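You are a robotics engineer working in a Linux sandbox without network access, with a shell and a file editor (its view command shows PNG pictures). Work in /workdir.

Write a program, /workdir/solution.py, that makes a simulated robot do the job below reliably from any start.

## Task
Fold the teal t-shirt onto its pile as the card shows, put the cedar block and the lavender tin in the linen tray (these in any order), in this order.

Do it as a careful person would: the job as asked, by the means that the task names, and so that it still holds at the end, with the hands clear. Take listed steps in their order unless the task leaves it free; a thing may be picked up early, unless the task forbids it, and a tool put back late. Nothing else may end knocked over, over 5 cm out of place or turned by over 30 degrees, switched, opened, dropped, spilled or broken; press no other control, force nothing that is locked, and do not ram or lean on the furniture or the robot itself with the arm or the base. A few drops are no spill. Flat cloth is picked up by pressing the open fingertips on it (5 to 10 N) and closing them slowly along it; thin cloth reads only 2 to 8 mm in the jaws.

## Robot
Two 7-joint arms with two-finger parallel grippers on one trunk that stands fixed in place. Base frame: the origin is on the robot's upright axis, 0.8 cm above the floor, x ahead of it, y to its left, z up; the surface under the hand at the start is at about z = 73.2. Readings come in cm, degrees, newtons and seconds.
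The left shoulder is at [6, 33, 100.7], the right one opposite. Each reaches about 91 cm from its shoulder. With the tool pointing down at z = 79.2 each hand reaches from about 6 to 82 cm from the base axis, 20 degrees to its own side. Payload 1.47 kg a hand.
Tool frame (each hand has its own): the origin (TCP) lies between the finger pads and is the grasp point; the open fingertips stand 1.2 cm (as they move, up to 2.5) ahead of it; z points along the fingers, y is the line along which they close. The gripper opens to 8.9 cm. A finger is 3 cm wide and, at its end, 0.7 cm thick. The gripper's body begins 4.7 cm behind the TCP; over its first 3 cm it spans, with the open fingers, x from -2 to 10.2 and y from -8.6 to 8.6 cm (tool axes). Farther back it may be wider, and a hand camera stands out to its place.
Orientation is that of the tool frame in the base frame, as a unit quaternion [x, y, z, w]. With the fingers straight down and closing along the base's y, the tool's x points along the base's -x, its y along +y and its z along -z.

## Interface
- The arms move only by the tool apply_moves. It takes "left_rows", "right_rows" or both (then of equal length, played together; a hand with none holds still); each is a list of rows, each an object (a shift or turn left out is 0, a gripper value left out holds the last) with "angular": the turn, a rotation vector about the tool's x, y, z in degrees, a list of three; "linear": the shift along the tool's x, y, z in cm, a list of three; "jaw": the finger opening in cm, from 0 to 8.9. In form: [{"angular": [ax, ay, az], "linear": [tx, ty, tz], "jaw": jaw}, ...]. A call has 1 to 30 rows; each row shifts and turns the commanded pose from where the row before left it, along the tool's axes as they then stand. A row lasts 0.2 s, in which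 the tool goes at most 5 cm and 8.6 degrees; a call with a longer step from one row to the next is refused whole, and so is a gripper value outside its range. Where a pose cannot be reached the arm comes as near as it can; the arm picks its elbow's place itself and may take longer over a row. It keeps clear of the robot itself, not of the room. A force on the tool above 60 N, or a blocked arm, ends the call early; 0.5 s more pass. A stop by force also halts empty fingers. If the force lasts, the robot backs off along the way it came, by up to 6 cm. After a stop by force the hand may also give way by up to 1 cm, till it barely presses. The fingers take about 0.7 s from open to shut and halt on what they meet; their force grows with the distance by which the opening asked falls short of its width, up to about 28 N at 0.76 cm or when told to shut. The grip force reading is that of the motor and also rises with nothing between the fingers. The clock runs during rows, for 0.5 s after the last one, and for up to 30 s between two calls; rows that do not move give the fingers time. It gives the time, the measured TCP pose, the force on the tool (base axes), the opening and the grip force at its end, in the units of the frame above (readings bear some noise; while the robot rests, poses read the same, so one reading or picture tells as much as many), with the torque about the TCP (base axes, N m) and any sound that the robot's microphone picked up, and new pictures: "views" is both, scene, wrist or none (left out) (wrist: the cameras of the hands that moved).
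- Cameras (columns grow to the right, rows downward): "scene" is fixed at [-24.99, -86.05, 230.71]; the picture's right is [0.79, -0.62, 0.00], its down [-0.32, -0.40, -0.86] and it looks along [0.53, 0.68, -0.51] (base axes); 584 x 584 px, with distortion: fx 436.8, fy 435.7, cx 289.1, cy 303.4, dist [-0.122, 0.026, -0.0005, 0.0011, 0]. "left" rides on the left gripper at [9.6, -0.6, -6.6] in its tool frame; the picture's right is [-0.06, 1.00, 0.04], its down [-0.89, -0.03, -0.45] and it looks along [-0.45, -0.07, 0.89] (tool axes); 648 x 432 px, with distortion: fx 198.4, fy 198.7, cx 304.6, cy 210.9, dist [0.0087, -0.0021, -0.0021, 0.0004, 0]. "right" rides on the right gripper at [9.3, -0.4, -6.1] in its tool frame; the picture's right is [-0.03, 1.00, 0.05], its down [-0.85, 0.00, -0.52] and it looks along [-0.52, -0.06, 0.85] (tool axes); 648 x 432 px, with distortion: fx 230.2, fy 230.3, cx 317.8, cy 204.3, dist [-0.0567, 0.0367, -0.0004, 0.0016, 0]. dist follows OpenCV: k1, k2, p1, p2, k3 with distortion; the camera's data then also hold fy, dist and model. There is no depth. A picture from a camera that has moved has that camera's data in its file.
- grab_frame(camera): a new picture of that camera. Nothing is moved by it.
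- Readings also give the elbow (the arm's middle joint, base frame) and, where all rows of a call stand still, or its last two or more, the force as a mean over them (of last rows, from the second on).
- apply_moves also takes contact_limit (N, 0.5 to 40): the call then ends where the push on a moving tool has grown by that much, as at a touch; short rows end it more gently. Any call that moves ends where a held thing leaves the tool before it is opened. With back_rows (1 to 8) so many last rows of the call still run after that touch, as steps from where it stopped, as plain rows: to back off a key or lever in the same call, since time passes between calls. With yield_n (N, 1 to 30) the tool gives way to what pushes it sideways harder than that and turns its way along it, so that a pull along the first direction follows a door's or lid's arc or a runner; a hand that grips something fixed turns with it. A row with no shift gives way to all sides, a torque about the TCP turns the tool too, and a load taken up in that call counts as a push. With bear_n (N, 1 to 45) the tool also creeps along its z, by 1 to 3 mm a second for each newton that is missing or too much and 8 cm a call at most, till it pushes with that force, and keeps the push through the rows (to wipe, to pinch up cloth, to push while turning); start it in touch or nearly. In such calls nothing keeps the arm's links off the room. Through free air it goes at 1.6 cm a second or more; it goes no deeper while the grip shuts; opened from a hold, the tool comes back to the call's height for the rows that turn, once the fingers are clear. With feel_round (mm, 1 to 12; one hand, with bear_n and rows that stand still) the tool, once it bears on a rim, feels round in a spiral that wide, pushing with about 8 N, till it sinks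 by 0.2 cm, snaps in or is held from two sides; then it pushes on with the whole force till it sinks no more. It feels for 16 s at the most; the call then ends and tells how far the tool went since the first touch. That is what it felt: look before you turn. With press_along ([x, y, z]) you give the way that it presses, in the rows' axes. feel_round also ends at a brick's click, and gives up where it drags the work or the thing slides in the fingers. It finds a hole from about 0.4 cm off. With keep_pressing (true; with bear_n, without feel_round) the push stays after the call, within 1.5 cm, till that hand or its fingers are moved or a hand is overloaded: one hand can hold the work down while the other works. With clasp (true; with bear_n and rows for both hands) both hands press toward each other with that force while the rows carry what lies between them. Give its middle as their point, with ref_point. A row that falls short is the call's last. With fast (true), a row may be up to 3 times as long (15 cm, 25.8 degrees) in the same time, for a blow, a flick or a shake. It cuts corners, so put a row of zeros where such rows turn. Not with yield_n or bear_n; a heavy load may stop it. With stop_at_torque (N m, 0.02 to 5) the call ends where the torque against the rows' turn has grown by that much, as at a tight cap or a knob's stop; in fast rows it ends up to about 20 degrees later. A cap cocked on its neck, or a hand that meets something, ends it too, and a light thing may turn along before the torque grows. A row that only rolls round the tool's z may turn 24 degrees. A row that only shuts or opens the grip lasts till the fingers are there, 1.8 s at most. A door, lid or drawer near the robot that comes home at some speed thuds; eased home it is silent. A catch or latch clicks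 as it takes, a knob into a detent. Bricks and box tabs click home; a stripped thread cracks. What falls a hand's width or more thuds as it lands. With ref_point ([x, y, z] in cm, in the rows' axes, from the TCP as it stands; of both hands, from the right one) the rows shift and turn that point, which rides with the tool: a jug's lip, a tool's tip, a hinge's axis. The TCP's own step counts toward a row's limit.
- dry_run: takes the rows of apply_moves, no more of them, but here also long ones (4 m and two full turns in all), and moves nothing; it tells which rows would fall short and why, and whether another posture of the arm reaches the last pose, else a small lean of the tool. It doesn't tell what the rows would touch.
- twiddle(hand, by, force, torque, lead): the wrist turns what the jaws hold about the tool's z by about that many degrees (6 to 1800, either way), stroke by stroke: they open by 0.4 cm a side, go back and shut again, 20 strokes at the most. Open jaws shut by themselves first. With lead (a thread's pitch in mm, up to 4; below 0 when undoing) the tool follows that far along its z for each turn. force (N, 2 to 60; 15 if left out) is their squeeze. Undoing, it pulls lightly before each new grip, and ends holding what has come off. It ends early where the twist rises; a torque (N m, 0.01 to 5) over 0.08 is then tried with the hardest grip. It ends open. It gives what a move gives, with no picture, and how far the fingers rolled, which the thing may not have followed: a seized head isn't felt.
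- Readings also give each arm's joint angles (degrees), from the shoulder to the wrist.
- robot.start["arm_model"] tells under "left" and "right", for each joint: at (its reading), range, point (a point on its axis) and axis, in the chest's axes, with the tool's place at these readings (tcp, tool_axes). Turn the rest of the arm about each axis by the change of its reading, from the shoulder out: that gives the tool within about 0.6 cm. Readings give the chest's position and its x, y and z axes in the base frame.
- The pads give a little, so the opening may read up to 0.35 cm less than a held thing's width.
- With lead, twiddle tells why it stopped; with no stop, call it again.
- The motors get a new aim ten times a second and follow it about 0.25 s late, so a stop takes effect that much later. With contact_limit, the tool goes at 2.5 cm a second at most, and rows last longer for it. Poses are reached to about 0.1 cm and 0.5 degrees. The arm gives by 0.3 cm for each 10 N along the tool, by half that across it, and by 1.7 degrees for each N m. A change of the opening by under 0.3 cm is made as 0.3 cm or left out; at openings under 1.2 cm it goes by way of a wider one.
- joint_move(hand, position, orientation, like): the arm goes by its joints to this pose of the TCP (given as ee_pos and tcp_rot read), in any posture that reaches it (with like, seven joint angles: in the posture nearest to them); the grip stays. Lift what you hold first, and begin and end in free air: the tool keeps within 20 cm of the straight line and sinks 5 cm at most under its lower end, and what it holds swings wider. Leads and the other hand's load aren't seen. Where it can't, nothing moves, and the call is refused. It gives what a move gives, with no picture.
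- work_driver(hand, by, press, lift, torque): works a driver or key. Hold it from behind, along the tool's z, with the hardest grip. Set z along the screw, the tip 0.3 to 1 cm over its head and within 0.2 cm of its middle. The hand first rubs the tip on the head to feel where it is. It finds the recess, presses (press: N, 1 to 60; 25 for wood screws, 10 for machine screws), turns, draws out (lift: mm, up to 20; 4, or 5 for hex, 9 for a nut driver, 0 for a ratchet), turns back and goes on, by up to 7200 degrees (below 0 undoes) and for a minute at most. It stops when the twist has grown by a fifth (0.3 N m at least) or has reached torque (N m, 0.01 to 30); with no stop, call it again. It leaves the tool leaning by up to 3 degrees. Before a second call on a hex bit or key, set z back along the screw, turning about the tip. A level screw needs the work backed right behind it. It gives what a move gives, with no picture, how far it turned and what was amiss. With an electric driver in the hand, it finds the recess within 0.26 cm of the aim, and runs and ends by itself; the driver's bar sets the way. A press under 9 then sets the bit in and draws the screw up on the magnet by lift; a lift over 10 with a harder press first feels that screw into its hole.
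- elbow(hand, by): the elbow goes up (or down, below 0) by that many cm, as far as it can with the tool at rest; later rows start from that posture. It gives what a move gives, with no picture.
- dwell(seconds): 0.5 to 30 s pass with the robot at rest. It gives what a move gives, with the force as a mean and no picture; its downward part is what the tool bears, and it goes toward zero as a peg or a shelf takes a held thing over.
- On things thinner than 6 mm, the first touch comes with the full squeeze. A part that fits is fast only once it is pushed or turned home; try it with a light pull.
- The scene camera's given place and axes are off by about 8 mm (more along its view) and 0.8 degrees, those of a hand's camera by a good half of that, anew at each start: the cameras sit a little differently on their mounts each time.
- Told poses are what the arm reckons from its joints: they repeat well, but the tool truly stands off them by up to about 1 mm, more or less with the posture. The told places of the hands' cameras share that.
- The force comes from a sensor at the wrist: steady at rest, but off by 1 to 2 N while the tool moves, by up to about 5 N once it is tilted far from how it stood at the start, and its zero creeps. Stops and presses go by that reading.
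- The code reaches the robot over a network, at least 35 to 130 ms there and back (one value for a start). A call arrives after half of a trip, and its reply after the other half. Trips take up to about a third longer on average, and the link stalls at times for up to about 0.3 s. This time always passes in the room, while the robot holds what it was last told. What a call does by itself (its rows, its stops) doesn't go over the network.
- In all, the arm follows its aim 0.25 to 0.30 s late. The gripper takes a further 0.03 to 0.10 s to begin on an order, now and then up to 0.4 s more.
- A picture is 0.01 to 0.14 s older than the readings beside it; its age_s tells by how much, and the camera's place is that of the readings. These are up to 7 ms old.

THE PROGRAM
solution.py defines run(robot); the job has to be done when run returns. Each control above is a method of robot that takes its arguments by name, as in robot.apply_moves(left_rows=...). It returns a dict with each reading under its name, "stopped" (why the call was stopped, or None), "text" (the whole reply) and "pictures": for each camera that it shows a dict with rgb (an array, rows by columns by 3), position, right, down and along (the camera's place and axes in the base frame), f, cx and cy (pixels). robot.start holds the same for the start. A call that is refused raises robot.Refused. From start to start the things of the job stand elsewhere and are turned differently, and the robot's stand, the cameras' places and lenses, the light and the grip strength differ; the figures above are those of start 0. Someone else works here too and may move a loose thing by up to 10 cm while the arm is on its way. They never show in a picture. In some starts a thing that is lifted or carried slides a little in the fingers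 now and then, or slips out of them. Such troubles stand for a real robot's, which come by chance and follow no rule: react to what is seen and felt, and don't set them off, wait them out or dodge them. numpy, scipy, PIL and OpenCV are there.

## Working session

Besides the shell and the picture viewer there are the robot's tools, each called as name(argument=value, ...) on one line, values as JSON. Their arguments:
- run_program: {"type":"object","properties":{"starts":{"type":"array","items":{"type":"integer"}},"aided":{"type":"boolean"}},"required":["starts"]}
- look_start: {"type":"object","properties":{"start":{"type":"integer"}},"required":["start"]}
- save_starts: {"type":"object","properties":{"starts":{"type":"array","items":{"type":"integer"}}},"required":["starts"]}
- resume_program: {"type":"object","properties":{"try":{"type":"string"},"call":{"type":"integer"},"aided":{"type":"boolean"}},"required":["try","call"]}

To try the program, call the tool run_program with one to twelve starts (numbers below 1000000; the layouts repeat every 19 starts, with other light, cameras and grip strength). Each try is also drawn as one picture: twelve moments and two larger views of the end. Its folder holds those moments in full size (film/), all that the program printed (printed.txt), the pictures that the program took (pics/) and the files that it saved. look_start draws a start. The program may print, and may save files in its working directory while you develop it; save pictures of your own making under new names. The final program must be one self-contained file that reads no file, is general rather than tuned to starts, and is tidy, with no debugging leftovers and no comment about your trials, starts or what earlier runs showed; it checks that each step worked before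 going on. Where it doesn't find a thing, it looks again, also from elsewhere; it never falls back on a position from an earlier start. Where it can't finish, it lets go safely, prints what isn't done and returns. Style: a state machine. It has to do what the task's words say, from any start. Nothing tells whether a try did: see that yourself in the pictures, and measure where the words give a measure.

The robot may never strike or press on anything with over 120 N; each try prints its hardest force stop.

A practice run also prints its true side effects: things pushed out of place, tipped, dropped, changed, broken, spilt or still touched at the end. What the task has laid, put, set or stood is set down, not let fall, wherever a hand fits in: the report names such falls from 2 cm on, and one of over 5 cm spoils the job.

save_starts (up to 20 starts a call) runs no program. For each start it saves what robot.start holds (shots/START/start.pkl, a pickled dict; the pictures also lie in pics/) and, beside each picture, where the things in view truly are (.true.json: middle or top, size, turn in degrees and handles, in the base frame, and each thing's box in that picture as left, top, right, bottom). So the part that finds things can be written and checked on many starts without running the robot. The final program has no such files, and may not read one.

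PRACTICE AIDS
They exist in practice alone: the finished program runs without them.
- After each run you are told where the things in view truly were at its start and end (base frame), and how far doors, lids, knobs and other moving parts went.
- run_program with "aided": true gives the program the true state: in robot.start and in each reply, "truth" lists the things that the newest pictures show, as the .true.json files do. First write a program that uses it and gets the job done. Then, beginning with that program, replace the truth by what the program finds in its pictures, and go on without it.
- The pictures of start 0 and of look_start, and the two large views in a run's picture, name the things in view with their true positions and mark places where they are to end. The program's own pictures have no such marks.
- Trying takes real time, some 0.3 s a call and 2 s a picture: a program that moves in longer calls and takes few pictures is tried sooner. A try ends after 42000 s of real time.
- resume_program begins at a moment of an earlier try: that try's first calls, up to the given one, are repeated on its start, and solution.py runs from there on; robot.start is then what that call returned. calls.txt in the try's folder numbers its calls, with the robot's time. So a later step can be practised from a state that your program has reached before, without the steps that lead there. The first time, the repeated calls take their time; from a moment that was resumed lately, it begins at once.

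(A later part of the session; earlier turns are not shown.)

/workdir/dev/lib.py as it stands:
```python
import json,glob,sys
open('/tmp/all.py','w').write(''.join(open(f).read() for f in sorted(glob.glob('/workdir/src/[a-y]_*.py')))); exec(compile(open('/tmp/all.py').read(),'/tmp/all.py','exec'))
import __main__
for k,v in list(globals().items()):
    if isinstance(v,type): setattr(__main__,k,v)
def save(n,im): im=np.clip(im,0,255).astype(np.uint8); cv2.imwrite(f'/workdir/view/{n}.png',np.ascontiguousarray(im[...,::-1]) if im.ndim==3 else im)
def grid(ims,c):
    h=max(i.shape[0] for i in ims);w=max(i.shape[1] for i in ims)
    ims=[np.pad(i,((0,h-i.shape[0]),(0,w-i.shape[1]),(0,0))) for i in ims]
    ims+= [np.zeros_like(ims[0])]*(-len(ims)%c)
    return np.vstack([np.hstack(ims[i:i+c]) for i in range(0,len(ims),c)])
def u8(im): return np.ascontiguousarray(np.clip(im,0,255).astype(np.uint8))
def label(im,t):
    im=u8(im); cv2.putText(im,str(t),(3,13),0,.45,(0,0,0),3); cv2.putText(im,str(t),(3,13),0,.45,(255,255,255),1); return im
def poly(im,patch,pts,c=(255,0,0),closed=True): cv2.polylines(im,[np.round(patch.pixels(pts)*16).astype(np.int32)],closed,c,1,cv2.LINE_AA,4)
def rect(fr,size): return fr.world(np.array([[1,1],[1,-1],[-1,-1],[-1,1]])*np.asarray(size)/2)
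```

run_program(starts=[38,39,40,41,42,43,44,45,46,47,48,50], aided=true)

```text
start 38: the program ran to its end; ended at 411 s after 205 calls; force stops 0; side effects: none; picture: runs/026_start38/film.png
truly, at the start (base frame, cm): teal baby t-shirt middle [76.3, 33.1, 76.2], its own corners (two of the hem, then the upper outer ends) [[79.0, 34.5, 73.3], [81.6, 28.3, 73.3], [79.8, 25.3, 73.2], [70.8, 38.8, 73.4]], the middle of its top edge [77.6, 30.4, 76.9], 23% lying open; cedar block middle [55.1, 48.0, 74.2], turned -113.0 degrees; linen tray top [68.2, -31.5, 73.6], turned -89.0 degrees; lavender tin middle [60.8, 32.9, 74.3], turned -24.0 degrees; folded baby t-shirt middle [63.5, -32.1, 76.6], turned -88.0 degrees; folded baby t-shirt middle [64.0, -31.5, 74.6], turned -91.0 degrees; linen tray middle [68.2, -31.5, 74.3], turned -89.0 degrees
truly, at the end (base frame, cm): teal baby t-shirt middle [62.1, -32.4, 78.8], its own corners (two of the hem, then the upper outer ends) [[72.2, -28.3, 79.5], [71.4, -35.6, 78.8], [63.0, -26.6, 79.2], [62.4, -38.0, 78.7]], the middle of its top edge [70.2, -32.1, 79.1], 26% lying open; cedar block middle [79.1, -26.8, 74.6], turned -179.0 degrees; lavender tin middle [79.2, -35.8, 74.7], turned -45.0 degrees; folded baby t-shirt middle [63.5, -32.1, 76.6], turned -88.0 degrees; folded baby t-shirt middle [64.0, -31.5, 74.6], turned -91.0 degrees; linen tray middle [68.2, -31.5, 74.3], turned -89.0 degrees; folding card middle [92.1, -31.7, 84.8], turned -88.0 degrees
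truly, parts that move: brown carton back bottom flap turns from 90 (shut) to 0 (open) degrees: 0 at the start, 0 to 0 on the way, 0 at the end

start 39: the program ran to its end; ended at 640 s after 312 calls; force stops 0; side effects: none; picture: runs/026_start39/film.png
truly, at the start (base frame, cm): teal baby t-shirt middle [79.9, 12.0, 78.3], its own corners (two of the hem, then the upper outer ends) [[84.9, 15.4, 75.1], [81.4, 14.1, 75.1], [71.9, 17.4, 75.6], [82.8, 2.7, 75.1]], the middle of its top edge [71.4, 8.0, 75.7], 24% lying open; cedar block middle [59.1, 25.7, 75.9], turned -95.0 degrees; linen tray top [65.2, -46.6, 75.4], turned -92.0 degrees; lavender tin middle [59.2, 11.0, 76.1], turned -18.0 degrees; folded baby t-shirt middle [60.7, -47.0, 78.4], turned -91.0 degrees; folded baby t-shirt middle [61.2, -46.4, 76.4], turned -93.0 degrees; linen tray middle [65.2, -46.6, 76.1], turned -92.0 degrees
truly, at the end (base frame, cm): teal baby t-shirt middle [59.3, -46.2, 80.5], its own corners (two of the hem, then the upper outer ends) [[66.2, -44.3, 80.0], [68.8, -52.8, 79.4], [56.9, -40.2, 80.5], [63.7, -52.0, 80.6]], the middle of its top edge [68.6, -48.1, 79.9], 29% lying open; cedar block middle [75.1, -42.2, 76.3], turned 0.0 degrees; lavender tin middle [75.1, -51.3, 76.5], turned -57.0 degrees; folded baby t-shirt middle [60.2, -47.4, 78.4], turned -89.0 degrees; folded baby t-shirt middle [60.8, -46.8, 76.4], turned -92.0 degrees; linen tray middle [64.8, -46.9, 76.1], turned -90.0 degrees; folding card middle [87.7, -53.8, 86.6], turned -95.0 degrees
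truly, parts that move: brown carton left wall turns from 90 (shut) to 0 (open) degrees: 2 at the start, 2 to 2 on the way, 2 at the end; brown carton left top flap turns from 90 (shut) to 0 (open) degrees: 0 at the start, 0 to 0 on the way, 0 at the end; brown carton left bottom flap turns from 90 (shut) to 0 (open) degrees: 0 at the start, 0 to 0 on the way, 0 at the end; brown carton front bottom flap turns from 90 (shut) to 0 (open) degrees: 0 at the start, 0 to 0 on the way, 0 at the end; brown carton back wall turns from 90 (shut) to 0 (open) degrees: 178 at the start, 178 to 178 on the way, 178 at the end; brown carton back bottom flap turns from 90 (shut) to 0 (open) degrees: 0 at the start, 0 to 0 on the way, 0 at the end; brown carton right bottom flap turns from 90 (shut) to 0 (open) degrees: -0 at the start, -0 to -0 on the way, -0 at the end

start 40: the program ran to its end; ended at 428 s after 201 calls; force stops 0; side effects: none; picture: runs/026_start40/film.png
truly, at the start (base frame, cm): teal baby t-shirt middle [80.7, 21.4, 76.8], its own corners (two of the hem, then the upper outer ends) [[78.0, 20.3, 73.9], [75.8, 26.6, 73.9], [77.7, 29.4, 73.8], [85.8, 15.3, 74.0]], the middle of its top edge [79.6, 24.2, 77.5], 22% lying open; cedar block middle [63.7, 38.1, 74.7], turned -48.0 degrees; linen tray top [67.3, -42.4, 74.2], turned -97.0 degrees; lavender tin middle [60.9, 23.9, 74.8], turned 10.0 degrees
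truly, at the end (base frame, cm): teal baby t-shirt middle [71.8, 10.5, 76.2], its own corners (two of the hem, then the upper outer ends) [[72.0, 0.1, 73.9], [69.7, -0.3, 73.9], [77.9, 14.2, 77.4], [72.3, 14.0, 73.8]], the middle of its top edge [80.2, 18.1, 76.4], 28% lying open; cedar block middle [63.7, 38.1, 74.7], turned -48.0 degrees; linen tray top [67.3, -42.4, 74.2], turned -97.0 degrees; lavender tin middle [60.9, 23.9, 74.8], turned 10.0 degrees; folded baby t-shirt middle [60.2, -41.5, 77.2], turned -95.0 degrees; folded baby t-shirt middle [62.8, -41.8, 75.2], turned -98.0 degrees; linen tray middle [67.3, -42.4, 74.9], turned -97.0 degrees

start 41: the program ran to its end; ended at 474 s after 214 calls; force stops 0; side effects: none; picture: runs/026_start41/film.png
truly, at the start (base frame, cm): teal baby t-shirt middle [76.5, 38.1, 76.9], its own corners (two of the hem, then the upper outer ends) [[81.2, 42.0, 73.7], [77.9, 40.4, 73.7], [68.1, 42.7, 74.1], [80.5, 29.2, 73.6]], the middle of its top edge [68.6, 33.3, 74.2], 24% lying open; cedar block middle [56.0, 49.6, 74.6], turned -91.0 degrees; linen tray top [70.5, -23.5, 73.9], turned -90.0 degrees; lavender tin middle [56.4, 39.0, 74.7], turned 3.0 degrees; folded baby t-shirt middle [65.9, -24.0, 76.9], turned -89.0 degrees; folded baby t-shirt middle [66.4, -23.4, 74.9], turned -92.0 degrees; linen tray middle [70.5, -23.5, 74.6], turned -90.0 degrees
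truly, at the end (base frame, cm): teal baby t-shirt middle [73.3, 12.6, 74.1], its own corners (two of the hem, then the upper outer ends) [[61.6, 28.4, 74.3], [73.0, 30.3, 74.3], [68.7, 3.6, 75.0], [58.6, 1.1, 74.3]], the middle of its top edge [80.0, -1.7, 73.7], 68% lying open; cedar block middle [56.0, 49.6, 74.6], turned -91.0 degrees; linen tray top [70.5, -23.5, 73.9], turned -90.0 degrees; lavender tin middle [56.4, 39.0, 74.7], turned 3.0 degrees; folded baby t-shirt middle [65.9, -24.0, 76.9], turned -89.0 degrees; folded baby t-shirt middle [66.4, -23.4, 74.9], turned -92.0 degrees; linen tray middle [70.5, -23.5, 74.6], turned -90.0 degrees
truly, parts that move: brown carton back wall turns from 90 (shut) to 0 (open) degrees: 178 at the start, 178 to 178 on the way, 178 at the end; brown carton back bottom flap turns from 90 (shut) to 0 (open) degrees: 0 at the start, 0 to 0 on the way, 0 at the end

start 42: the program ran to its end; ended at 401 s after 208 calls; force stops 0; side effects: none; picture: runs/026_start42/film.png
truly, at the start (base frame, cm): teal baby t-shirt middle [75.8, 33.4, 76.6], its own corners (two of the hem, then the upper outer ends) [[73.2, 31.9, 73.7], [70.2, 37.9, 73.7], [71.7, 41.0, 73.7], [81.6, 28.0, 73.8]], the middle of its top edge [74.3, 36.0, 77.3], 22% lying open; cedar block middle [54.3, 44.0, 74.6], turned -49.0 degrees; linen tray top [69.9, -25.7, 74.0], turned -82.0 degrees; lavender tin middle [55.1, 34.1, 74.7], turned 20.0 degrees; folded baby t-shirt middle [65.5, -26.9, 77.0], turned -81.0 degrees; folded baby t-shirt middle [65.9, -26.2, 75.0], turned -83.0 degrees; linen tray middle [69.9, -25.7, 74.8], turned -82.0 degrees
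truly, at the end (base frame, cm): teal baby t-shirt middle [64.5, -27.1, 79.2], its own corners (two of the hem, then the upper outer ends) [[74.9, -21.8, 79.5], [73.0, -27.3, 79.2], [67.3, -21.2, 79.6], [63.9, -31.4, 79.0]], the middle of its top edge [72.6, -26.1, 79.3], 27% lying open; cedar block middle [79.3, -19.4, 75.0], turned 9.0 degrees; lavender tin middle [81.2, -28.5, 75.1], turned -18.0 degrees; folded baby t-shirt middle [65.5, -26.9, 77.0], turned -81.0 degrees; folded baby t-shirt middle [65.9, -26.2, 75.0], turned -83.0 degrees; linen tray middle [69.9, -25.7, 74.8], turned -82.0 degrees; folding card middle [93.5, -27.7, 85.2], turned -85.0 degrees
truly, parts that move: brown carton back wall turns from 90 (shut) to 0 (open) degrees: 178 at the start, 178 to 178 on the way, 178 at the end; brown carton left bottom flap turns from 90 (shut) to 0 (open) degrees: 0 at the start, 0 to 0 on the way, 0 at the end; brown carton back top flap turns from 90 (shut) to 0 (open) degrees: 0 at the start, 0 to 0 on the way, 0 at the end; brown carton back bottom flap turns from 90 (shut) to 0 (open) degrees: 0 at the start, 0 to 0 on the way, 0 at the end

start 43: the program ran to its end; ended at 460 s after 202 calls; force stops 0; side effects: none; picture: runs/026_start43/film.png
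truly, at the start (base frame, cm): teal baby t-shirt middle [77.7, 35.9, 77.5], its own corners (two of the hem, then the upper outer ends) [[73.3, 31.7, 74.3], [76.5, 33.6, 74.3], [86.4, 31.7, 74.7], [73.4, 44.6, 74.2]], the middle of its top edge [85.5, 41.1, 74.8], 24% lying open; cedar block middle [55.1, 47.4, 75.1], turned -71.0 degrees; linen tray top [73.3, -26.0, 74.5], turned -87.0 degrees; lavender tin middle [56.2, 34.6, 75.3], turned 36.0 degrees
truly, at the end (base frame, cm): teal baby t-shirt middle [77.2, 13.5, 74.8], its own corners (two of the hem, then the upper outer ends) [[81.0, 35.3, 75.9], [64.0, 19.9, 74.3], [74.6, -4.8, 74.4], [64.4, 17.2, 74.9]], the middle of its top edge [77.2, 0.4, 74.7], 52% lying open; cedar block middle [55.1, 47.4, 75.1], turned -71.0 degrees; linen tray top [73.3, -26.0, 74.5], turned -87.0 degrees; lavender tin middle [56.2, 34.6, 75.3], turned 36.0 degrees; folded baby t-shirt middle [66.0, -27.1, 77.5], turned -84.0 degrees; folded baby t-shirt middle [68.9, -26.1, 75.5], turned -88.0 degrees; linen tray middle [73.3, -26.0, 75.2], turned -87.0 degrees
truly, parts that move: brown carton back wall turns from 90 (shut) to 0 (open) degrees: 178 at the start, 178 to 178 on the way, 178 at the end; brown carton left wall turns from 90 (shut) to 0 (open) degrees: 2 at the start, 2 to 2 on the way, 2 at the end; brown carton back top flap turns from 90 (shut) to 0 (open) degrees: 0 at the start, 0 to 0 on the way, 0 at the end; brown carton back bottom flap turns from 90 (shut) to 0 (open) degrees: 0 at the start, 0 to 0 on the way, 0 at the end; brown carton right wall turns from 90 (shut) to 0 (open) degrees: 2 at the start, 2 to 2 on the way, 2 at the end; brown carton left bottom flap turns from 90 (shut) to 0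 (open) degrees: 0 at the start, 0 to 0 on the way, 0 at the end; brown carton right top flap turns from 90 (shut) to 0 (open) degrees: -0 at the start, -0 to -0 on the way, -0 at the end; brown carton right bottom flap turns from 90 (shut) to 0 (open) degrees: -0 at the start, -0 to -0 on the way, -0 at the end

start 44: the program ran to its end; ended at 549 s after 248 calls; force stops 0; side effects: none; picture: runs/026_start44/film.png
truly, at the start (base frame, cm): teal baby t-shirt middle [76.7, 42.0, 76.1], its own corners (two of the hem, then the upper outer ends) [[79.3, 43.6, 73.3], [82.4, 37.6, 73.3], [80.9, 34.6, 73.2], [70.8, 47.3, 73.3]], the middle of its top edge [78.3, 39.4, 76.9], 23% lying open; cedar block middle [54.4, 54.0, 74.1], turned -127.0 degrees; linen tray top [74.7, -24.3, 73.6], turned -85.0 degrees; lavender tin middle [58.2, 43.9, 74.2], turned 11.0 degrees; folded baby t-shirt middle [69.8, -25.3, 76.6], turned -84.0 degrees; folded baby t-shirt middle [70.3, -24.6, 74.6], turned -86.0 degrees
truly, at the end (base frame, cm): teal baby t-shirt middle [72.3, 22.8, 75.3], its own corners (two of the hem, then the upper outer ends) [[76.9, 14.7, 73.3], [69.7, 7.7, 73.3], [70.5, 27.9, 73.2], [76.7, 26.2, 74.7]], the middle of its top edge [80.3, 26.0, 75.6], 27% lying open; cedar block middle [54.4, 54.0, 74.1], turned -127.0 degrees; linen tray top [74.7, -24.3, 73.6], turned -85.0 degrees; lavender tin middle [58.2, 43.9, 74.2], turned 11.0 degrees; folded baby t-shirt middle [69.8, -25.3, 76.6], turned -84.0 degrees; folded baby t-shirt middle [70.3, -24.6, 74.6], turned -86.0 degrees; linen tray middle [74.7, -24.3, 74.3], turned -85.0 degrees
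truly, parts that move: brown carton back bottom flap turns from 90 (shut) to 0 (open) degrees: 0 at the start, 0 to 0 on the way, 0 at the end; brown carton front bottom flap turns from 90 (shut) to 0 (open) degrees: 0 at the start, 0 to 0 on the way, 0 at the end; brown carton left bottom flap turns from 90 (shut) to 0 (open) degrees: 0 at the start, 0 to 0 on the way, 0 at the end

start 45: the program ran to its end; ended at 467 s after 220 calls; force stops 0; side effects: none; picture: runs/026_start45/film.png
truly, at the start (base frame, cm): teal baby t-shirt middle [77.9, 19.0, 77.6], its own corners (two of the hem, then the upper outer ends) [[81.3, 23.5, 74.9], [83.2, 15.4, 74.9], [80.1, 9.4, 76.0], [72.0, 16.1, 74.9]], the middle of its top edge [74.6, 14.1, 80.5], 24% lying open; cedar block middle [59.8, 36.1, 75.8], turned -85.0 degrees; linen tray top [66.6, -45.3, 75.1], turned -101.0 degrees; lavender tin middle [61.1, 26.0, 75.9], turned 6.0 degrees; folded baby t-shirt middle [61.9, -44.9, 78.2], turned -100.0 degrees; folded baby t-shirt middle [62.5, -44.4, 76.2], turned -102.0 degrees
truly, at the end (base frame, cm): teal baby t-shirt middle [73.2, -3.1, 75.4], its own corners (two of the hem, then the upper outer ends) [[74.2, 13.3, 76.4], [65.4, 14.9, 75.7], [56.2, -11.0, 75.5], [68.2, -13.1, 75.9]], the middle of its top edge [77.2, -17.6, 74.9], 66% lying open; cedar block middle [59.8, 36.1, 75.8], turned -85.0 degrees; linen tray top [66.6, -45.3, 75.1], turned -101.0 degrees; lavender tin middle [61.1, 26.0, 75.9], turned 6.0 degrees; folded baby t-shirt middle [61.9, -45.0, 78.2], turned -100.0 degrees; folded baby t-shirt middle [62.5, -44.4, 76.2], turned -102.0 degrees; linen tray middle [66.6, -45.3, 75.8], turned -101.0 degrees
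truly, parts that move: brown carton left bottom flap turns from 90 (shut) to 0 (open) degrees: 0 at the start, 0 to 0 on the way, 0 at the end; brown carton front bottom flap turns from 90 (shut) to 0 (open) degrees: 0 at the start, 0 to 0 on the way, 0 at the end; brown carton back bottom flap turns from 90 (shut) to 0 (open) degrees: 0 at the start, 0 to 0 on the way, 0 at the end

start 46: the program ran to its end; ended at 478 s after 218 calls; force stops 0; side effects: none; picture: runs/026_start46/film.png
truly, at the start (base frame, cm): teal baby t-shirt middle [79.0, 21.6, 75.9], its own corners (two of the hem, then the upper outer ends) [[74.1, 19.9, 73.6], [70.0, 27.6, 73.7], [73.6, 29.9, 74.2], [84.9, 17.8, 73.6]], the middle of its top edge [79.4, 25.3, 76.1], 28% lying open; cedar block middle [53.2, 35.0, 74.6], turned -88.0 degrees; linen tray top [72.0, -40.7, 73.9], turned -82.0 degrees; lavender tin middle [55.1, 25.0, 74.6], turned 29.0 degrees
truly, at the end (base frame, cm): teal baby t-shirt middle [74.3, 8.0, 74.2], its own corners (two of the hem, then the upper outer ends) [[63.2, -3.7, 74.9], [85.3, -10.7, 74.2], [66.2, 4.8, 73.7], [62.1, 22.3, 74.1]], the middle of its top edge [78.4, 22.8, 73.7], 61% lying open; cedar block middle [53.2, 35.0, 74.6], turned -88.0 degrees; linen tray top [72.0, -40.7, 73.9], turned -82.0 degrees; lavender tin middle [55.1, 25.0, 74.6], turned 29.0 degrees; folded baby t-shirt middle [67.1, -40.7, 76.9], turned -81.0 degrees; folded baby t-shirt middle [67.9, -41.1, 74.9], turned -84.0 degrees; linen tray middle [72.0, -40.7, 74.5], turned -82.0 degrees

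start 47: the program ran to its end; ended at 426 s after 214 calls; force stops 0; side effects: none; picture: runs/026_start47/film.png
truly, at the start (base frame, cm): teal baby t-shirt middle [80.6, 20.5, 77.5], its own corners (two of the hem, then the upper outer ends) [[77.8, 19.4, 74.7], [75.6, 25.7, 74.7], [77.6, 28.5, 74.6], [85.6, 14.4, 74.7]], the middle of its top edge [79.5, 23.3, 78.3], 22% lying open; cedar block middle [60.5, 39.5, 75.5], turned -72.0 degrees; linen tray top [66.4, -39.3, 75.0], turned -94.0 degrees; lavender tin middle [63.1, 23.9, 75.6], turned 19.0 degrees; folded baby t-shirt middle [61.5, -39.5, 78.0], turned -93.0 degrees; folded baby t-shirt middle [62.1, -38.9, 76.0], turned -96.0 degrees; linen tray middle [66.4, -39.3, 75.7], turned -94.0 degrees
truly, at the end (base frame, cm): teal baby t-shirt middle [60.3, -39.1, 80.1], its own corners (two of the hem, then the upper outer ends) [[69.4, -37.2, 80.2], [69.6, -48.3, 79.5], [60.3, -34.7, 79.9], [62.4, -45.4, 80.2]], the middle of its top edge [68.9, -40.8, 79.7], 29% lying open; cedar block middle [78.1, -35.4, 75.9], turned -4.0 degrees; linen tray top [66.4, -39.3, 75.0], turned -94.0 degrees; lavender tin middle [77.4, -44.8, 76.0], turned 3.0 degrees; folded baby t-shirt middle [61.4, -39.4, 78.0], turned -93.0 degrees; folded baby t-shirt middle [62.0, -38.9, 76.0], turned -96.0 degrees; linen tray middle [66.4, -39.3, 75.7], turned -94.0 degrees; folding card middle [90.1, -41.2, 86.2], turned -95.0 degrees
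truly, parts that move: brown carton left bottom flap turns from 90 (shut) to 0 (open) degrees: 0 at the start, 0 to 0 on the way, 0 at the end; brown carton front bottom flap turns from 90 (shut) to 0 (open) degrees: 0 at the start, 0 to 0 on the way, 0 at the end

start 48: the program ran to its end; ended at 638 s after 309 calls; force stops 0; side effects: none; picture: runs/026_start48/film.png
truly, at the start (base frame, cm): teal baby t-shirt middle [82.3, 19.7, 76.1], its own corners (two of the hem, then the upper outer ends) [[79.4, 18.8, 73.2], [77.7, 25.3, 73.2], [79.8, 28.0, 73.1], [86.9, 13.3, 73.3]], the middle of its top edge [81.3, 22.6, 76.8], 22% lying open; cedar block middle [63.5, 38.3, 74.0], turned -95.0 degrees; linen tray top [63.3, -35.1, 73.5], turned -97.0 degrees; lavender tin middle [63.2, 26.9, 74.1], turned -3.0 degrees; folded baby t-shirt middle [58.8, -35.1, 76.5], turned -96.0 degrees; folded baby t-shirt middle [59.4, -34.5, 74.5], turned -99.0 degrees; linen tray middle [63.3, -35.1, 74.2], turned -97.0 degrees; folding card middle [88.0, -44.1, 84.7], turned -97.0 degrees
truly, at the end (base frame, cm): teal baby t-shirt middle [57.2, -35.1, 78.6], its own corners (two of the hem, then the upper outer ends) [[67.7, -31.5, 78.0], [65.4, -38.4, 78.9], [58.5, -29.8, 79.7], [57.1, -38.9, 78.4]], the middle of its top edge [65.6, -36.6, 79.5], 26% lying open; cedar block middle [73.8, -31.9, 74.4], turned 172.0 degrees; lavender tin middle [73.5, -41.0, 74.5], turned -13.0 degrees; folded baby t-shirt middle [58.8, -35.1, 76.5], turned -96.0 degrees; folded baby t-shirt middle [59.4, -34.5, 74.5], turned -99.0 degrees; linen tray middle [63.3, -35.1, 74.2], turned -97.0 degrees; folding card middle [88.0, -44.1, 84.7], turned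 -97.0 degrees

start 50: the program ran to its end; ended at 549 s after 252 calls; force stops 0; side effects: none; picture: runs/026_start50/film.png
truly, at the start (base frame, cm): teal baby t-shirt middle [73.3, 41.5, 76.6], its own corners (two of the hem, then the upper outer ends) [[77.9, 45.5, 73.4], [74.6, 43.7, 73.4], [64.7, 45.7, 73.9], [77.5, 32.7, 73.4]], the middle of its top edge [65.5, 36.4, 74.0], 24% lying open; cedar block middle [52.5, 53.5, 74.3], turned -134.0 degrees; linen tray top [67.4, -25.2, 73.7], turned -87.0 degrees; lavender tin middle [55.5, 36.9, 74.4], turned 17.0 degrees; folded baby t-shirt middle [62.7, -26.0, 76.7], turned -86.0 degrees; folded baby t-shirt middle [63.2, -25.3, 74.7], turned -88.0 degrees; linen tray middle [67.4, -25.2, 74.4], turned -87.0 degrees
truly, at the end (base frame, cm): teal baby t-shirt middle [65.9, 0.6, 74.7], its own corners (two of the hem, then the upper outer ends) [[76.4, -6.9, 74.8], [69.1, 8.0, 73.4], [68.8, -6.4, 74.0], [65.5, 5.1, 75.2]], the middle of its top edge [71.4, -6.5, 73.4], 30% lying open; cedar block middle [52.5, 53.5, 74.3], turned -134.0 degrees; linen tray top [67.4, -25.2, 73.7], turned -87.0 degrees; lavender tin middle [55.5, 36.9, 74.4], turned 17.0 degrees; folded baby t-shirt middle [62.7, -26.0, 76.7], turned -86.0 degrees; folded baby t-shirt middle [63.2, -25.3, 74.7], turned -88.0 degrees; linen tray middle [67.4, -25.2, 74.4], turned -87.0 degrees
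```

```bash
cd /workdir/dev; python3 st.py 26; python3 sp.py 26
```

```text
38: >U 39.1 >judge_lie m0.18 >Sr72 >judge_lie m0.76 >Sr-13 >judge_lie m0.2 U 18.3 6.6 >Sr-20 >judge_lie m0.1 D 18.8 6.1 >SIDE >judge_folds [34. 13.7] 0.9 >TURN >judge_folds [34.2 13.7] 0.92 >HEM >judge_folds [18. 14.8] 0.9 >stack > [-9.1 -7.6] [9.1 6.6] [18.2 14.3] 0.91 yaw 0 top8.7 neck 0.17 0.1 >PAT > [-9.3 -7.8] [8.9 7.] [18.1 14.6] 0.91 yaw -2 top7.6 neck 0.17 0.5 >take_stock >pick >pass_on >pick >stow >take_stock >pick >pass_on >pick >stow >take_stock t 402.5
39: >U 38.2 >judge_lie m0.17 >C 42.5 >judge_lie m0.38 >U 39.5 >judge_lie m0.15 >Sr66 >judge_lie m0.2 D 18.4 7.2 >SIDE >judge_folds [34.2 15.3] 0.86 >TURN >judge_folds [33.7 15.7] 0.9 >HEM >judge_folds [17.4 17.2] 0.85 >stack > [-8.8 -8.4] [9.5 9.8] [17.6 17.9] 0.84 yaw 8 top9.8 neck 0.12 -0.1 >fetch >U 38.6 >judge_lie m0.17 >Sl-67 >judge_lie m0.61 >Sl18 >judge_lie m0.09 U 18.5 6.7 >Sl15 >judge_lie m0.13 D 17.5 7.9 >SIDE >judge_folds [35.5 14.8] 0.87 >TURN >judge_folds [35.3 15.6] 0.85 >HEM >judge_folds [17.5 16.3] 0.89 >stack > [-8.8 -7.2] [9.3 9.1] [18.1 16.4] 0.87 yaw -1 top8.4 neck 0.13 -1.7 >PAT > [-8.9 -7.4] [9.2 9.1] [18.2 16.5] 0.87 yaw -1 top7.6 neck 0.15 -1.2 >take_stock >pick >stow >take_stock >pick >pass_on >pick >stow >take_stock t 630.3
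40: >U 35.5 35.1 34.4 >U 37.3 >judge_lie m0.13 >C >U 40.6 >judge_lie m0.2 >Sl-68 >judge_lie m0.33 >Sl27 >judge_lie m0.16 D 16.3 6.7 >Sl25 >judge_lie m0.21 D 18.3 6.7 >SIDE >judge_folds [33.3 13.9] 0.92 >TURN >judge_folds [34. 14.2] 0.9 >HEM >judge_folds [17.7 14.6] 0.88 >stack > [-9.2 -6.9] [8.8 7.4] [18. 14.3] 0.91 yaw 0 top9.3 neck 0.0 -1.2 >fetch >U Not done: the t-shirt is not folded onto its pile. Not done: the lavender tin is not in the tray. Not done: the cedar block is not in the tray. t 425.2
41: >U 41.0 >judge_lie m0.15 >C 36.6 >judge_lie m0.4 >Sl71 >judge_lie m0.27 U 15.4 5.5 >Sl22 >judge_lie m0.1 D 17.6 8.1 >SIDE >judge_folds [36.2 15.5] 0.87 >TURN >judge_folds [36.3 15.7] 0.89 >HEM >judge_folds [17.9 17.2] 0.86 >stack > [-8.2 -9.] [9.5 8.2] [17.8 17.2] 0.9 yaw -3 top9.1 neck 0.09 -0.9 >fetch >U 40.5 >judge_lie m0.13 >Sr67 >judge_lie m0.71 >Sr-19 >judge_lie m0.1 D 18.2 5.7 >Sr-15 >judge_lie m0.41 >Sr-17 >judge_lie m0.12 D 18.5 4.7 >U Not done: the t-shirt is not folded onto its pile. Not done: the lavender tin is not in the tray. Not done: the cedar block is not in the tray. t 469.4
42: >U 37.0 >judge_lie m0.33 >C 42.6 >judge_lie m0.35 >Sr-68 >judge_lie m0.22 U 17.9 6.3 >Sr-19 >judge_lie m0.08 D 18.3 6.9 >SIDE >judge_folds [34.9 14.4] 0.89 >TURN >judge_folds [34.9 14.5] 0.89 >HEM >judge_folds [19. 14.6] 0.9 >stack > [-8.8 -8.] [10.2 7.6] [18.7 15.] 0.89 yaw -6 top8.9 neck 0.14 0.6 >PAT > [-9.2 -7.8] [10.2 7.8] [18.9 15.1] 0.88 yaw -6 top7.2 neck 0.14 0.7 >take_stock >pick !in pick: the lavender tin is not in the fingers! >take_stock >pick >stow >take_stock >pick >pass_on >pick >stow >take_stock t 396.6
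43: >U 41.5 >judge_lie m0.25 >Sr70 >judge_lie m0.1 D 18.7 6.5 >SIDE >judge_folds [34.8 13.9] 0.92 >TURN >judge_folds [35.3 13.7] 0.93 >HEM >judge_folds [18.8 16.4] 0.87 >stack > [-9.8 -9.] [9.1 7.] [18.3 15.9] 0.88 yaw -6 top8.4 neck 0.15 -2.7 >fetch >U 39.8 >judge_lie m0.14 >C 40.0 >judge_lie m0.22 >Sr-68 >judge_lie m0.29 D 17.2 7.3 >SIDE >judge_folds [33.7 15.9] 0.81 >judge_lie m0.6 >U 37.1 >judge_lie m0.11 >C >U Not done: the t-shirt is not folded onto its pile. Not done: the lavender tin is not in the tray. Not done: the cedar block is not in the tray. t 457.0
44: >U 37.1 >judge_lie m0.24 >C >U 41.8 >judge_lie m0.13 >Sr70 >judge_lie m0.25 D 17.2 7.9 >SIDE >judge_folds [34.1 14.9] 0.85 >TURN >judge_folds [35. 15.5] 0.83 >HEM >judge_folds [17.5 18.4] 0.83 >stack > [-8.7 -8.3] [9.3 7.6] [18.1 16.] 0.87 yaw 3 top8.9 neck 0.0 -3.5 >fetch >U 36.4 >judge_lie m0.28 >C >U 39.0 >judge_lie m0.14 >Sl-60 >judge_lie m0.15 D 18.0 7.2 >SIDE >judge_folds [35. 15.2] 0.9 >TURN >judge_folds [34.1 16.4] 0.87 >TURN >judge_folds [34.2 16.] 0.88 >HEM >judge_folds [17.8 17.] 0.89 >stack > [-8.2 -8.1] [9.2 8.4] [17.4 16.6] 0.86 yaw -1 top8.6 neck 0.01 0.2 >fetch >U Not done: the t-shirt is not folded onto its pile. Not done: the lavender tin is not in the tray. Not done: the cedar block is not in the tray. t 546.2
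45: >U 36.8 >judge_lie m0.2 >C >U 40.9 >judge_lie m0.12 >Sl-68 >judge_lie m0.1 D 20.4 7.7 >SIDE >judge_folds [34.4 13.8] 0.95 >TURN >judge_folds [34.7 14.] 0.94 >HEM >judge_folds [18.2 14.7] 0.92 >stack > [-9.3 -9.] [8.9 7.2] [17.9 15.4] 0.9 yaw -5 top8.2 neck 0.14 -2.3 >fetch >U 42.2 >judge_lie m0.22 >C 36.5 >judge_lie m0.32 >Sr-73 >judge_lie m0.23 D 15.2 5.6 >Sr-19 >judge_lie m0.16 U 18.3 5.7 >Sr-15 >judge_lie m0.23 D 18.5 5.1 >Sr-15 >judge_lie m0.23 U 17.4 5.4 >U Not done: the t-shirt is not folded onto its pile. Not done: the lavender tin is not in the tray. Not done: the cedar block is not in the tray. t 463.6
46: >U 36.7 >judge_lie m0.22 >C >U 40.6 >judge_lie m0.2 >C 37.8 >judge_lie m0.28 >Sr-68 >judge_lie m0.25 D 16.5 6.5 >Sr-22 >judge_lie m0.12 U 18.6 8.8 >Sr-22 >judge_lie m0.19 D 18.0 6.8 >SIDE >judge_folds [34.1 16.7] 0.84 >TURN >judge_folds [34.9 17.3] 0.83 >HEM >judge_folds [17. 17.2] 0.92 >stack > [-8.7 -9.1] [9.7 7.9] [18.3 17.1] 0.9 yaw 0 top8.7 neck 0.13 -0.7 >PAT > [-9. -9.2] [9.5 8.2] [18.5 17.4] 0.89 yaw -2 top7.5 neck 0.14 -1.1 >fetch >U 37.2 >judge_lie m0.16 >C >U Not done: the t-shirt is not folded onto its pile. Not done: the lavender tin is not in the tray. Not done: the cedar block is not in the tray. t 474.4
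47: >U 41.9 >judge_lie m0.21 >C 37.9 >judge_lie m0.41 >Sl74 >judge_lie m0.28 D 16.7 6.3 >Sl19 >judge_lie m0.15 U 18.1 6.5 >Sl19 >judge_lie m0.21 D 17.6 7.1 >SIDE >judge_folds [33.3 15.1] 0.91 >TURN >judge_folds [34. 15.5] 0.89 >HEM >judge_folds [17.7 15.6] 0.92 >stack > [-9.2 -8.3] [9.4 8.2] [18.6 16.4] 0.84 yaw -2 top8.7 neck 0.13 -0.5 >PAT > [-9. -8.3] [9. 8.2] [18.1 16.5] 0.87 yaw -1 top7.5 neck 0.14 -0.4 >take_stock >pick >pass_on >pick >stow >take_stock >pick >pass_on >pick >stow >take_stock t 420.6
48: >U 37.6 >judge_lie m0.28 >C >U 40.7 >judge_lie m0.24 >Sl-71 >judge_lie m0.12 D 19.9 8.6 >SIDE >judge_folds [34.7 15.7] 0.92 >TURN >judge_folds [35.6 15.8] 0.89 >HEM >judge_folds [18.4 16.3] 0.91 >stack > [-8.4 -7.9] [9.5 7.4] [17.8 15.5] 0.9 yaw 2 top8.5 neck 0.07 -2.2 >fetch >U 37.7 >judge_lie m0.13 >Sl-77 !in spread: a pinch took no cloth! >judge_lie m0.17 >Sr71 >judge_lie m0.1 D 19.3 7.2 >SIDE >judge_folds [34.4 15.3] 0.9 >TURN >judge_folds [34.5 15.2] 0.9 >HEM >judge_folds [17.2 15.2] 0.91 >stack > [-9.1 -8.3] [8.9 7.5] [17.8 15.5] 0.9 yaw 4 top8.8 neck 0.14 -0.7 >PAT > [-9.2 -8.2] [8.3 7.3] [17.6 15.4] 0.9 yaw 2 top7.6 neck 0.12 -0.0 >take_stock >pick >pass_on >pick !in pick: the lavender tin is not in the fingers! >take_stock >pick >stow >take_stock >pick >pass_on >pick >stow >take_stock t 630.0
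50: >U 36.3 >judge_lie m0.24 >C >U 37.4 >U 39.6 >judge_lie m0.2 >C 39.9 >judge_lie m0.4 >Sr-69 >judge_lie m0.22 U 17.3 8.5 >Sr-22 >judge_lie m0.1 D 18.2 8.0 >SIDE >judge_folds [36.7 16.8] 0.81 >judge_lie m0.49 >C 41.2 >judge_lie m0.42 >C >U 30.0 38.7 >judge_lie m0.22 >C >U 40.9 >judge_lie m0.15 >Sr73 >judge_lie m0.65 >Sr-18 >judge_lie m0.1 D 17.4 8.2 >SIDE >judge_folds [37.5 15.9] 0.83 >TURN >judge_folds [37.2 16.3] 0.82 >HEM >judge_folds [18.7 20.3] 0.76 >judge_lie m2.75 >U Not done: the t-shirt is not folded onto its pile. Not done: the lavender tin is not in the tray. Not done: the cedar block is not in the tray. t 545.2
                       hAl   hIn   cAl   cIn   len  neck   err   crC   crH  hemN  hemF cuffF    lN    lF   lNk
flip 39/13r m0.21      1.4   1.7  -0.8   1.3  21.6   2.2   0.1   9.5   8.0 -10.1   0.7  -4.6 -18.1 -14.3  14.2
flip 40/19l m0.33      1.7   1.6  -2.0   1.4  21.9  -0.6  -0.8   8.1   7.4 -10.2   0.4  -3.1 -16.2 -14.5  14.6
flip 43/10r m0.09      1.4   1.1   0.9   1.4  24.4   4.3   0.5  10.2   7.3 -11.2   0.0  -3.7 -15.7 -15.3  16.5
flip 44/12r m0.25      1.4   2.1   1.5   0.9  23.6   1.6   0.4   9.2   6.1 -11.2  -0.6  -2.7 -16.1 -14.1  15.0
flip 44/25l m0.15      1.6   1.8   1.0   0.5  23.2   1.9  -0.1   9.2   8.1  -9.3   0.4  -4.2 -18.4 -14.2  15.0
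flip 45/12l m0.10      1.5   1.3   0.9   0.5  24.3   1.0   0.4   8.9   7.8 -12.2   1.4  -3.8 -15.8 -15.4  17.0
flip 48/12l m0.12      1.6   1.5   1.3   0.5  23.8   0.2   0.0   9.0   7.7 -11.4   1.0  -3.4 -16.2 -14.8  16.9
flip 48/23l m0.18      1.3   1.6  -1.5   0.2  23.9   1.4   6.6   9.9   0.0 -15.6 -14.5   8.8  -7.1  17.2   4.0
flip 48/24r m0.09      1.8   1.7   0.3   1.2  23.7   1.5  -0.1   8.1   7.2 -11.7   0.1  -4.9 -15.5 -14.6  16.6
mean                   1.5   1.6   0.2   0.9  23.4   1.5   0.8   9.1   6.6 -11.4  -1.2  -2.4 -15.5 -11.1  14.4
non  41/11l m0.27      2.4   3.2   1.4   1.2  22.8   3.3  -0.1   9.4   6.6  -9.4   4.6  -6.1 -17.5 -16.5  12.8
non  42/11r m0.23      1.2   1.0   1.7   1.0  22.5   2.1  -0.2   8.8   7.0 -10.5  -0.3  -4.7 -14.9 -15.3  15.3
non  43/22r m0.29      1.1   0.9   1.1   1.7  22.0   1.6   0.0   8.8   7.1  -9.9   0.7  -4.2 -15.8 -16.1  15.2
non  45/24r m0.22     -0.0   1.6   0.5   1.7  25.1   4.4  -0.0   9.5   5.9  -9.0   0.2  -5.4 -15.7 -16.3  13.7
non  46/13r m0.26      0.6   1.6   0.6   1.4  24.7   2.7  -0.2   9.1   6.9  -9.7  -0.5  -5.0 -15.4 -16.8  14.6
non  47/11l m0.28      0.9   1.9   1.3   1.6  21.7   4.1  -0.2  10.0   6.4  -9.6   0.7  -4.3 -14.1 -15.9  14.9
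non  50/16r m0.21      0.6   0.9   1.6   1.2  24.1   1.5   0.0   9.5   6.6  -9.8   0.6  -3.3 -15.9 -15.7  15.7
mean                   1.0   1.6   1.2   1.4  23.3   2.8  -0.1   9.3   6.6  -9.7   0.8  -4.7 -15.6 -16.1  14.6
re   38/11r m0.20      1.5   2.0   1.0   1.9  22.5   2.9  -0.3   9.1   7.8 -10.2   0.5  -4.6 -15.6 -15.4  16.0
re   38/12r m0.10      1.6   2.2   1.3   1.6  24.3   4.6   0.1  10.1   7.6 -11.6   0.4  -4.1 -16.1 -16.4  15.8
re   39/25l m0.09      1.6   1.9   1.2   1.8  23.3   4.1  -0.3   9.5   7.3 -11.3   0.3  -4.6 -14.8 -15.7  16.6
re   39/26l m0.13      1.3   2.1   1.2   1.7  23.4   1.3   0.1   9.5   8.5  -7.8   0.2  -3.7 -18.7 -15.5  14.9
re   40/20l m0.16      1.4   2.7   1.3   1.6  23.5   2.0   0.0   8.9   8.8  -6.6   0.8  -5.3 -19.0 -15.8  14.6
re   40/21l m0.21      1.3   1.6   1.2   1.7  24.6   4.1   0.0   9.9   7.2 -10.8   0.1  -4.0 -15.5 -16.5  15.1
re   41/12l m0.11      1.1   2.6   1.3   1.3  23.4   0.3  -0.1   8.7   9.1  -7.7   0.9  -3.7 -19.9 -15.5  14.7
re   41/24r m0.10      1.8   2.2   1.2   1.9  23.4   3.8   0.6  10.0   7.8 -10.7   0.0  -4.5 -16.6 -16.0  15.4
re   41/25r m0.41      1.4   2.2   1.5   1.7  24.6   7.1  -0.1  11.6   9.0  -6.9   0.2  -4.2 -16.5 -15.9  13.2
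re   41/26r m0.12      1.6   1.7   1.3   1.6  25.9   5.8   0.7  10.6   8.0 -11.0   0.5  -5.2 -15.4 -16.7  15.7
re   42/12r m0.08      1.2   1.3   1.4   1.7  23.7   2.2   0.2   9.6   8.3 -10.7   0.4  -4.3 -17.5 -15.7  15.7
re   45/25r m0.17      1.4   1.6   1.3   1.4  23.1   4.9  -0.3  10.3   8.1  -9.5   1.2  -4.9 -16.2 -15.8  15.3
re   45/26r m0.23      1.4   1.5   1.4   1.7  24.6   4.9   0.3  10.1   8.4 -10.5   0.5  -4.5 -15.3 -16.5  15.6
re   45/27r m0.24      1.1   2.1   1.4   1.6  25.2   4.4  -0.2  10.1   8.8  -8.3   0.6  -4.7 -17.5 -16.1  14.7
re   46/14r m0.12      1.1   2.1   1.3   1.6  23.3   0.9  -0.4   9.3   8.1 -10.1   0.5  -3.5 -18.9 -14.9  14.9
re   46/15r m0.19      1.6   2.1   1.3   1.5  24.5   2.7  -0.1   9.5   8.3  -9.7   0.3  -4.2 -15.8 -16.3  15.9
re   47/12l m0.15      1.2   1.7   1.6   1.3  23.5   3.6  -0.4   9.8   7.7 -10.2   0.5  -4.3 -17.4 -15.8  14.8
re   47/13l m0.21      1.8   1.8   1.5   1.2  24.2   2.3  -0.0   9.6   8.4  -9.1   0.2  -3.5 -16.6 -16.4  15.4
re   50/17r m0.09      1.1   2.0   1.2   1.4  24.1   1.1   0.4   9.5   8.4 -10.4  -0.0  -4.0 -19.2 -15.8  15.1
re   50/26r m0.10      1.1   2.2   1.7   1.4  24.6   0.4   0.4   9.5   8.4  -9.4  -0.5  -3.8 -19.6 -15.8  14.6
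mean                   1.4   2.0   1.3   1.6  24.0   3.2   0.0   9.8   8.2  -9.6   0.4  -4.3 -17.1 -15.9  15.2
```

```bash
cd /workdir/dev; cat kv.py tv.py; ls ../runs/026_start40/*.pkl ../runs/026_start44/*.pkl | xargs -n1 basename | tr '\n' ' '
```

```text
"""kv.py cols scale run_start/idx[,idx]|slice|name ... : top views of kept looks"""
from lib import *
def kept(a):
    d,sel=a.split('/'); r,s=d.split('_'); fs=[]
    for d in sorted(glob.glob(f'/workdir/runs/{int(r):03d}_start{s}'),key=lambda d:(len(d),d)):
        f=sorted(glob.glob(d+'/k*.pkl'))
        if sel[0].isalpha():
            n,*sl=sel.split('@'); f=[x for x in f if any(k in os.path.basename(x) for k in n.split('+'))]
            if sl: f=eval('f['+sl[0]+']')
        else: f=eval('f['+sel+']') if ':' in sel else [x for x in f if int(os.path.basename(x)[1:4]) in eval('['+sel+']')]
        fs+=f
    return [(x.split('start')[1].replace('/k0','/')[:-4],pickle.load(open(x,'rb'))) for x in fs]
def mosaic(views,pa,z):
    tops=np.array([v.top(pa,z) for v in views]); cost=np.array([np.linalg.norm(pa.places-v.position[:2],axis=-1)+100*~(is_teal(t)|is_wood(t))+300*(t.sum(2)==0) for v,t in zip(views,tops)])
    return u8(np.take_along_axis(tops,cost.argmin(0)[None,...,None],0)[0])
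if __name__=='__main__':
    c=int(sys.argv[1]); sc=float(sys.argv[2]); ims=[]; R=float(os.environ.get('R',0))
    for a in sys.argv[3:]:
        for n,k in kept(a):
            if len(k)!=4: continue
            views,work,z,_=k; pa=Patch(work,(-4,47),(-32,32),sc)
            if R: pa=Patch.around(Cloth(views,Patch(work,(-5,48),(-55,60),3),z).middle,R,sc)
            ims.append(label(mosaic(views,pa,z+.3),n))
    save('a',grid(ims,c))
"""tv.py cols scale run_start/sel: contrast close-ups with the fitted lie and the true neck and corners"""
from kv import *
ims=[]
for a in sys.argv[3:]:
  for n,k in kept(a):
    if len(k)!=4: continue
    views,work,z,tr=k; cl=Cloth(views,Patch(work,(-5,48),(-70,70),5),z+.3); c=work.local(cl.middle); R=float(os.environ.get('R',22))
    pa=Patch(work,(c[0]-R+2,c[0]+R-4),(c[1]-R,c[1]+R),float(sys.argv[2])); im=views[int(os.environ.get('V',0))].top(pa,z+.5)
    m=is_teal(im); g=im.mean(2); lo,hi=np.percentile(g[m],[1,97]); im=np.where(m[...,None],((g-lo)/(hi-lo)*200+30)[...,None]*[.6,1,1],im*.6); im=u8(im)
    if os.environ.get('FIT','1')=='1':
        lie,mis=fit_lie(cl,True); poly(im,pa,lie.place(PATTERN_RIM),(255,255,0)); cv2.circle(im,tuple(pa.pixels(lie.place(np.array([34.4,0]))).astype(int).tolist()),3,(255,255,0),-1)
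        n+=f' m{mis:.2f} {-lie.beyond(np.array([(0,0),NECK]))}'
    for t in tr or []:
        if 'teal' in t['name']:
            for p in [t['neck']]+t['own_corners']: cv2.circle(im,tuple(pa.pixels(np.array(p[:2])).astype(int).tolist()),3,(255,0,0),-1)
            n+=f" top{t['top_z']-z:.1f}"
    ims.append(label(im,n))
save('a',grid(ims,int(sys.argv[1])))
k001_survey.pkl k002_down.pkl k003_down.pkl k004_down.pkl k005_down.pkl k006_down.pkl k007_down.pkl k008_cloth.pkl k009_trail.pkl k010_trail.pkl k011_trail.pkl k012_trail.pkl k013_cloth.pkl k014_trail.pkl k015_trail.pkl k016_cloth.pkl k017_trail.pkl k018_cloth.pkl k019_cloth.pkl k020_cloth.pkl k021_cloth.pkl k022_cloth.pkl k023_cloth.pkl k024_cloth.pkl k025_down.pkl k026_down.pkl k027_final.pkl k028_cloth.pkl k001_survey.pkl k002_down.pkl k003_down.pkl k004_down.pkl k005_down.pkl k006_cloth.pkl k007_trail.pkl k008_trail.pkl k009_cloth.pkl k010_trail.pkl k011_cloth.pkl k012_cloth.pkl k013_cloth.pkl k014_cloth.pkl k015_cloth.pkl k016_down.pkl k017_down.pkl k018_final.pkl k019_cloth.pkl k020_trail.pkl k021_trail.pkl k022_cloth.pkl k023_trail.pkl k024_cloth.pkl k025_cloth.pkl k026_cloth.pkl k027_cloth.pkl k028_cloth.pkl k029_cloth.pkl k030_down.pkl k031_down.pkl k032_final.pkl k033_cloth.pkl 
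```

```bash
cd /workdir/dev; R=14 FIT=0 python3 tv.py 5 12 $(for s in 38 39 40 41 42 43 44 45 46 47 48; do echo 26_$s/final; done)
```

```text
(no output)
```

View /workdir/view/a.png

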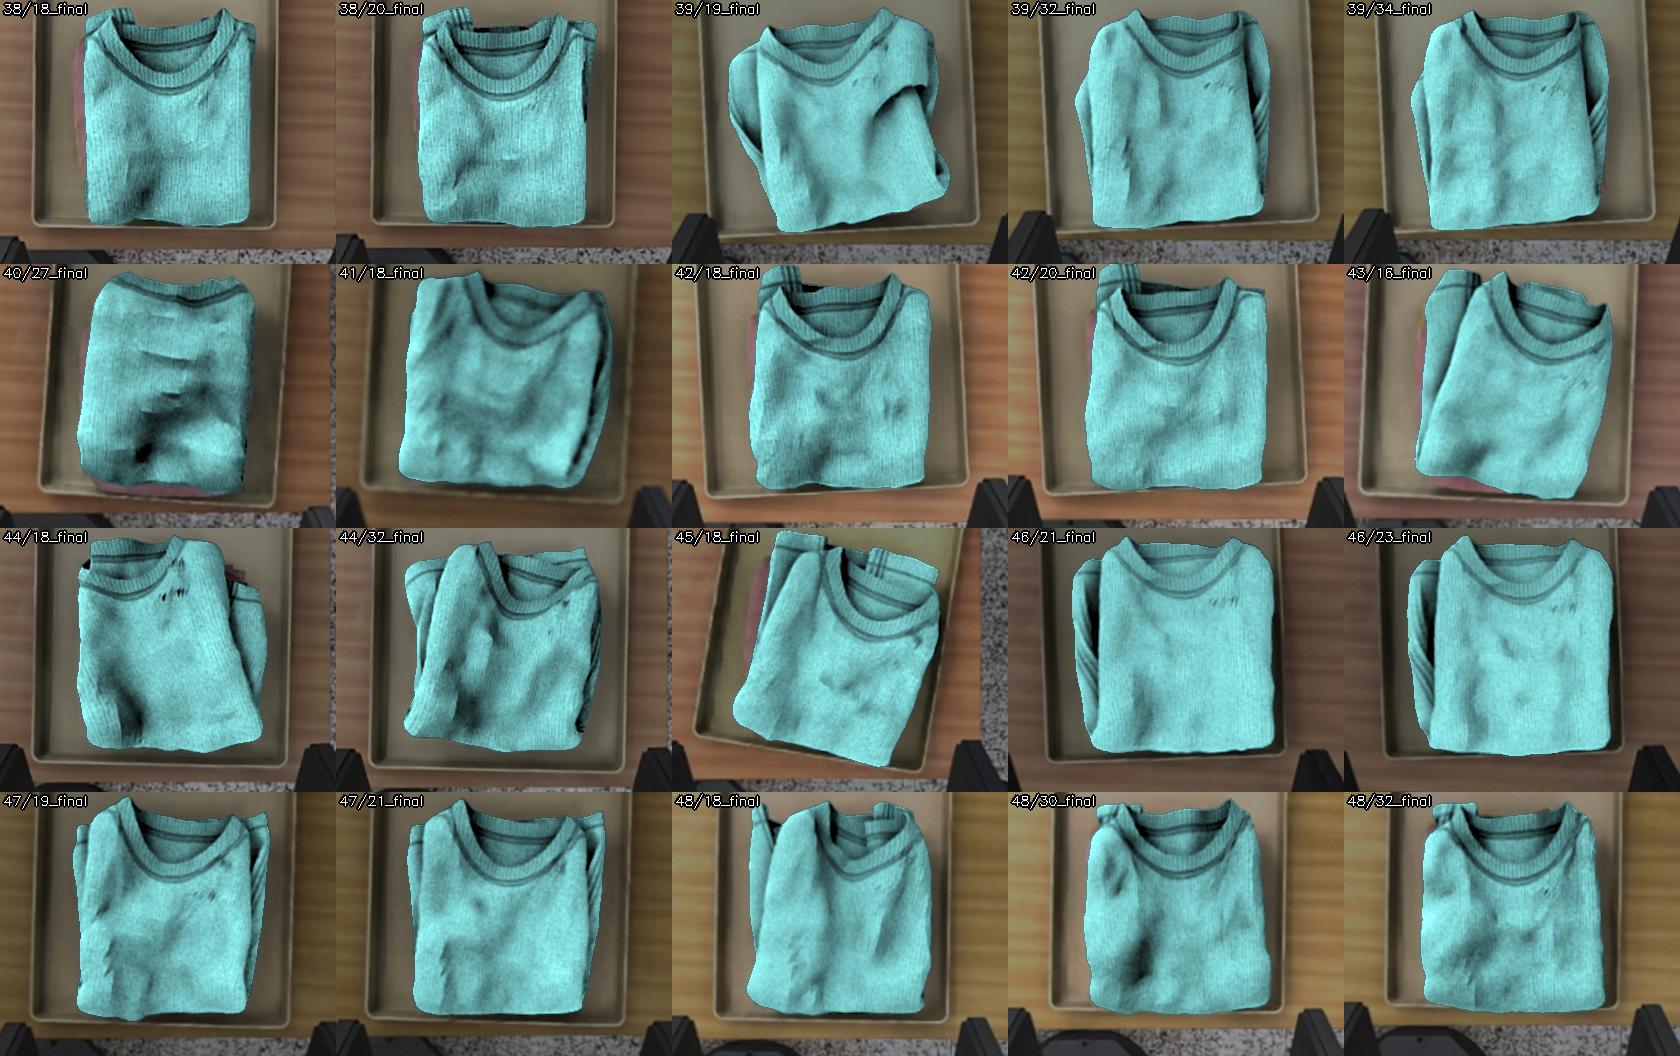

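```bash
cd /workdir/dev; R=22 FIT=0 python3 tv.py 5 8 26_43/10,11,12,13,16 26_45/12,13,14,15,18 26_44/12,13,14,15,18 26_44/25,26,28,29,32 26_39/13,14,15,16,19
```

```text
(no output)
```

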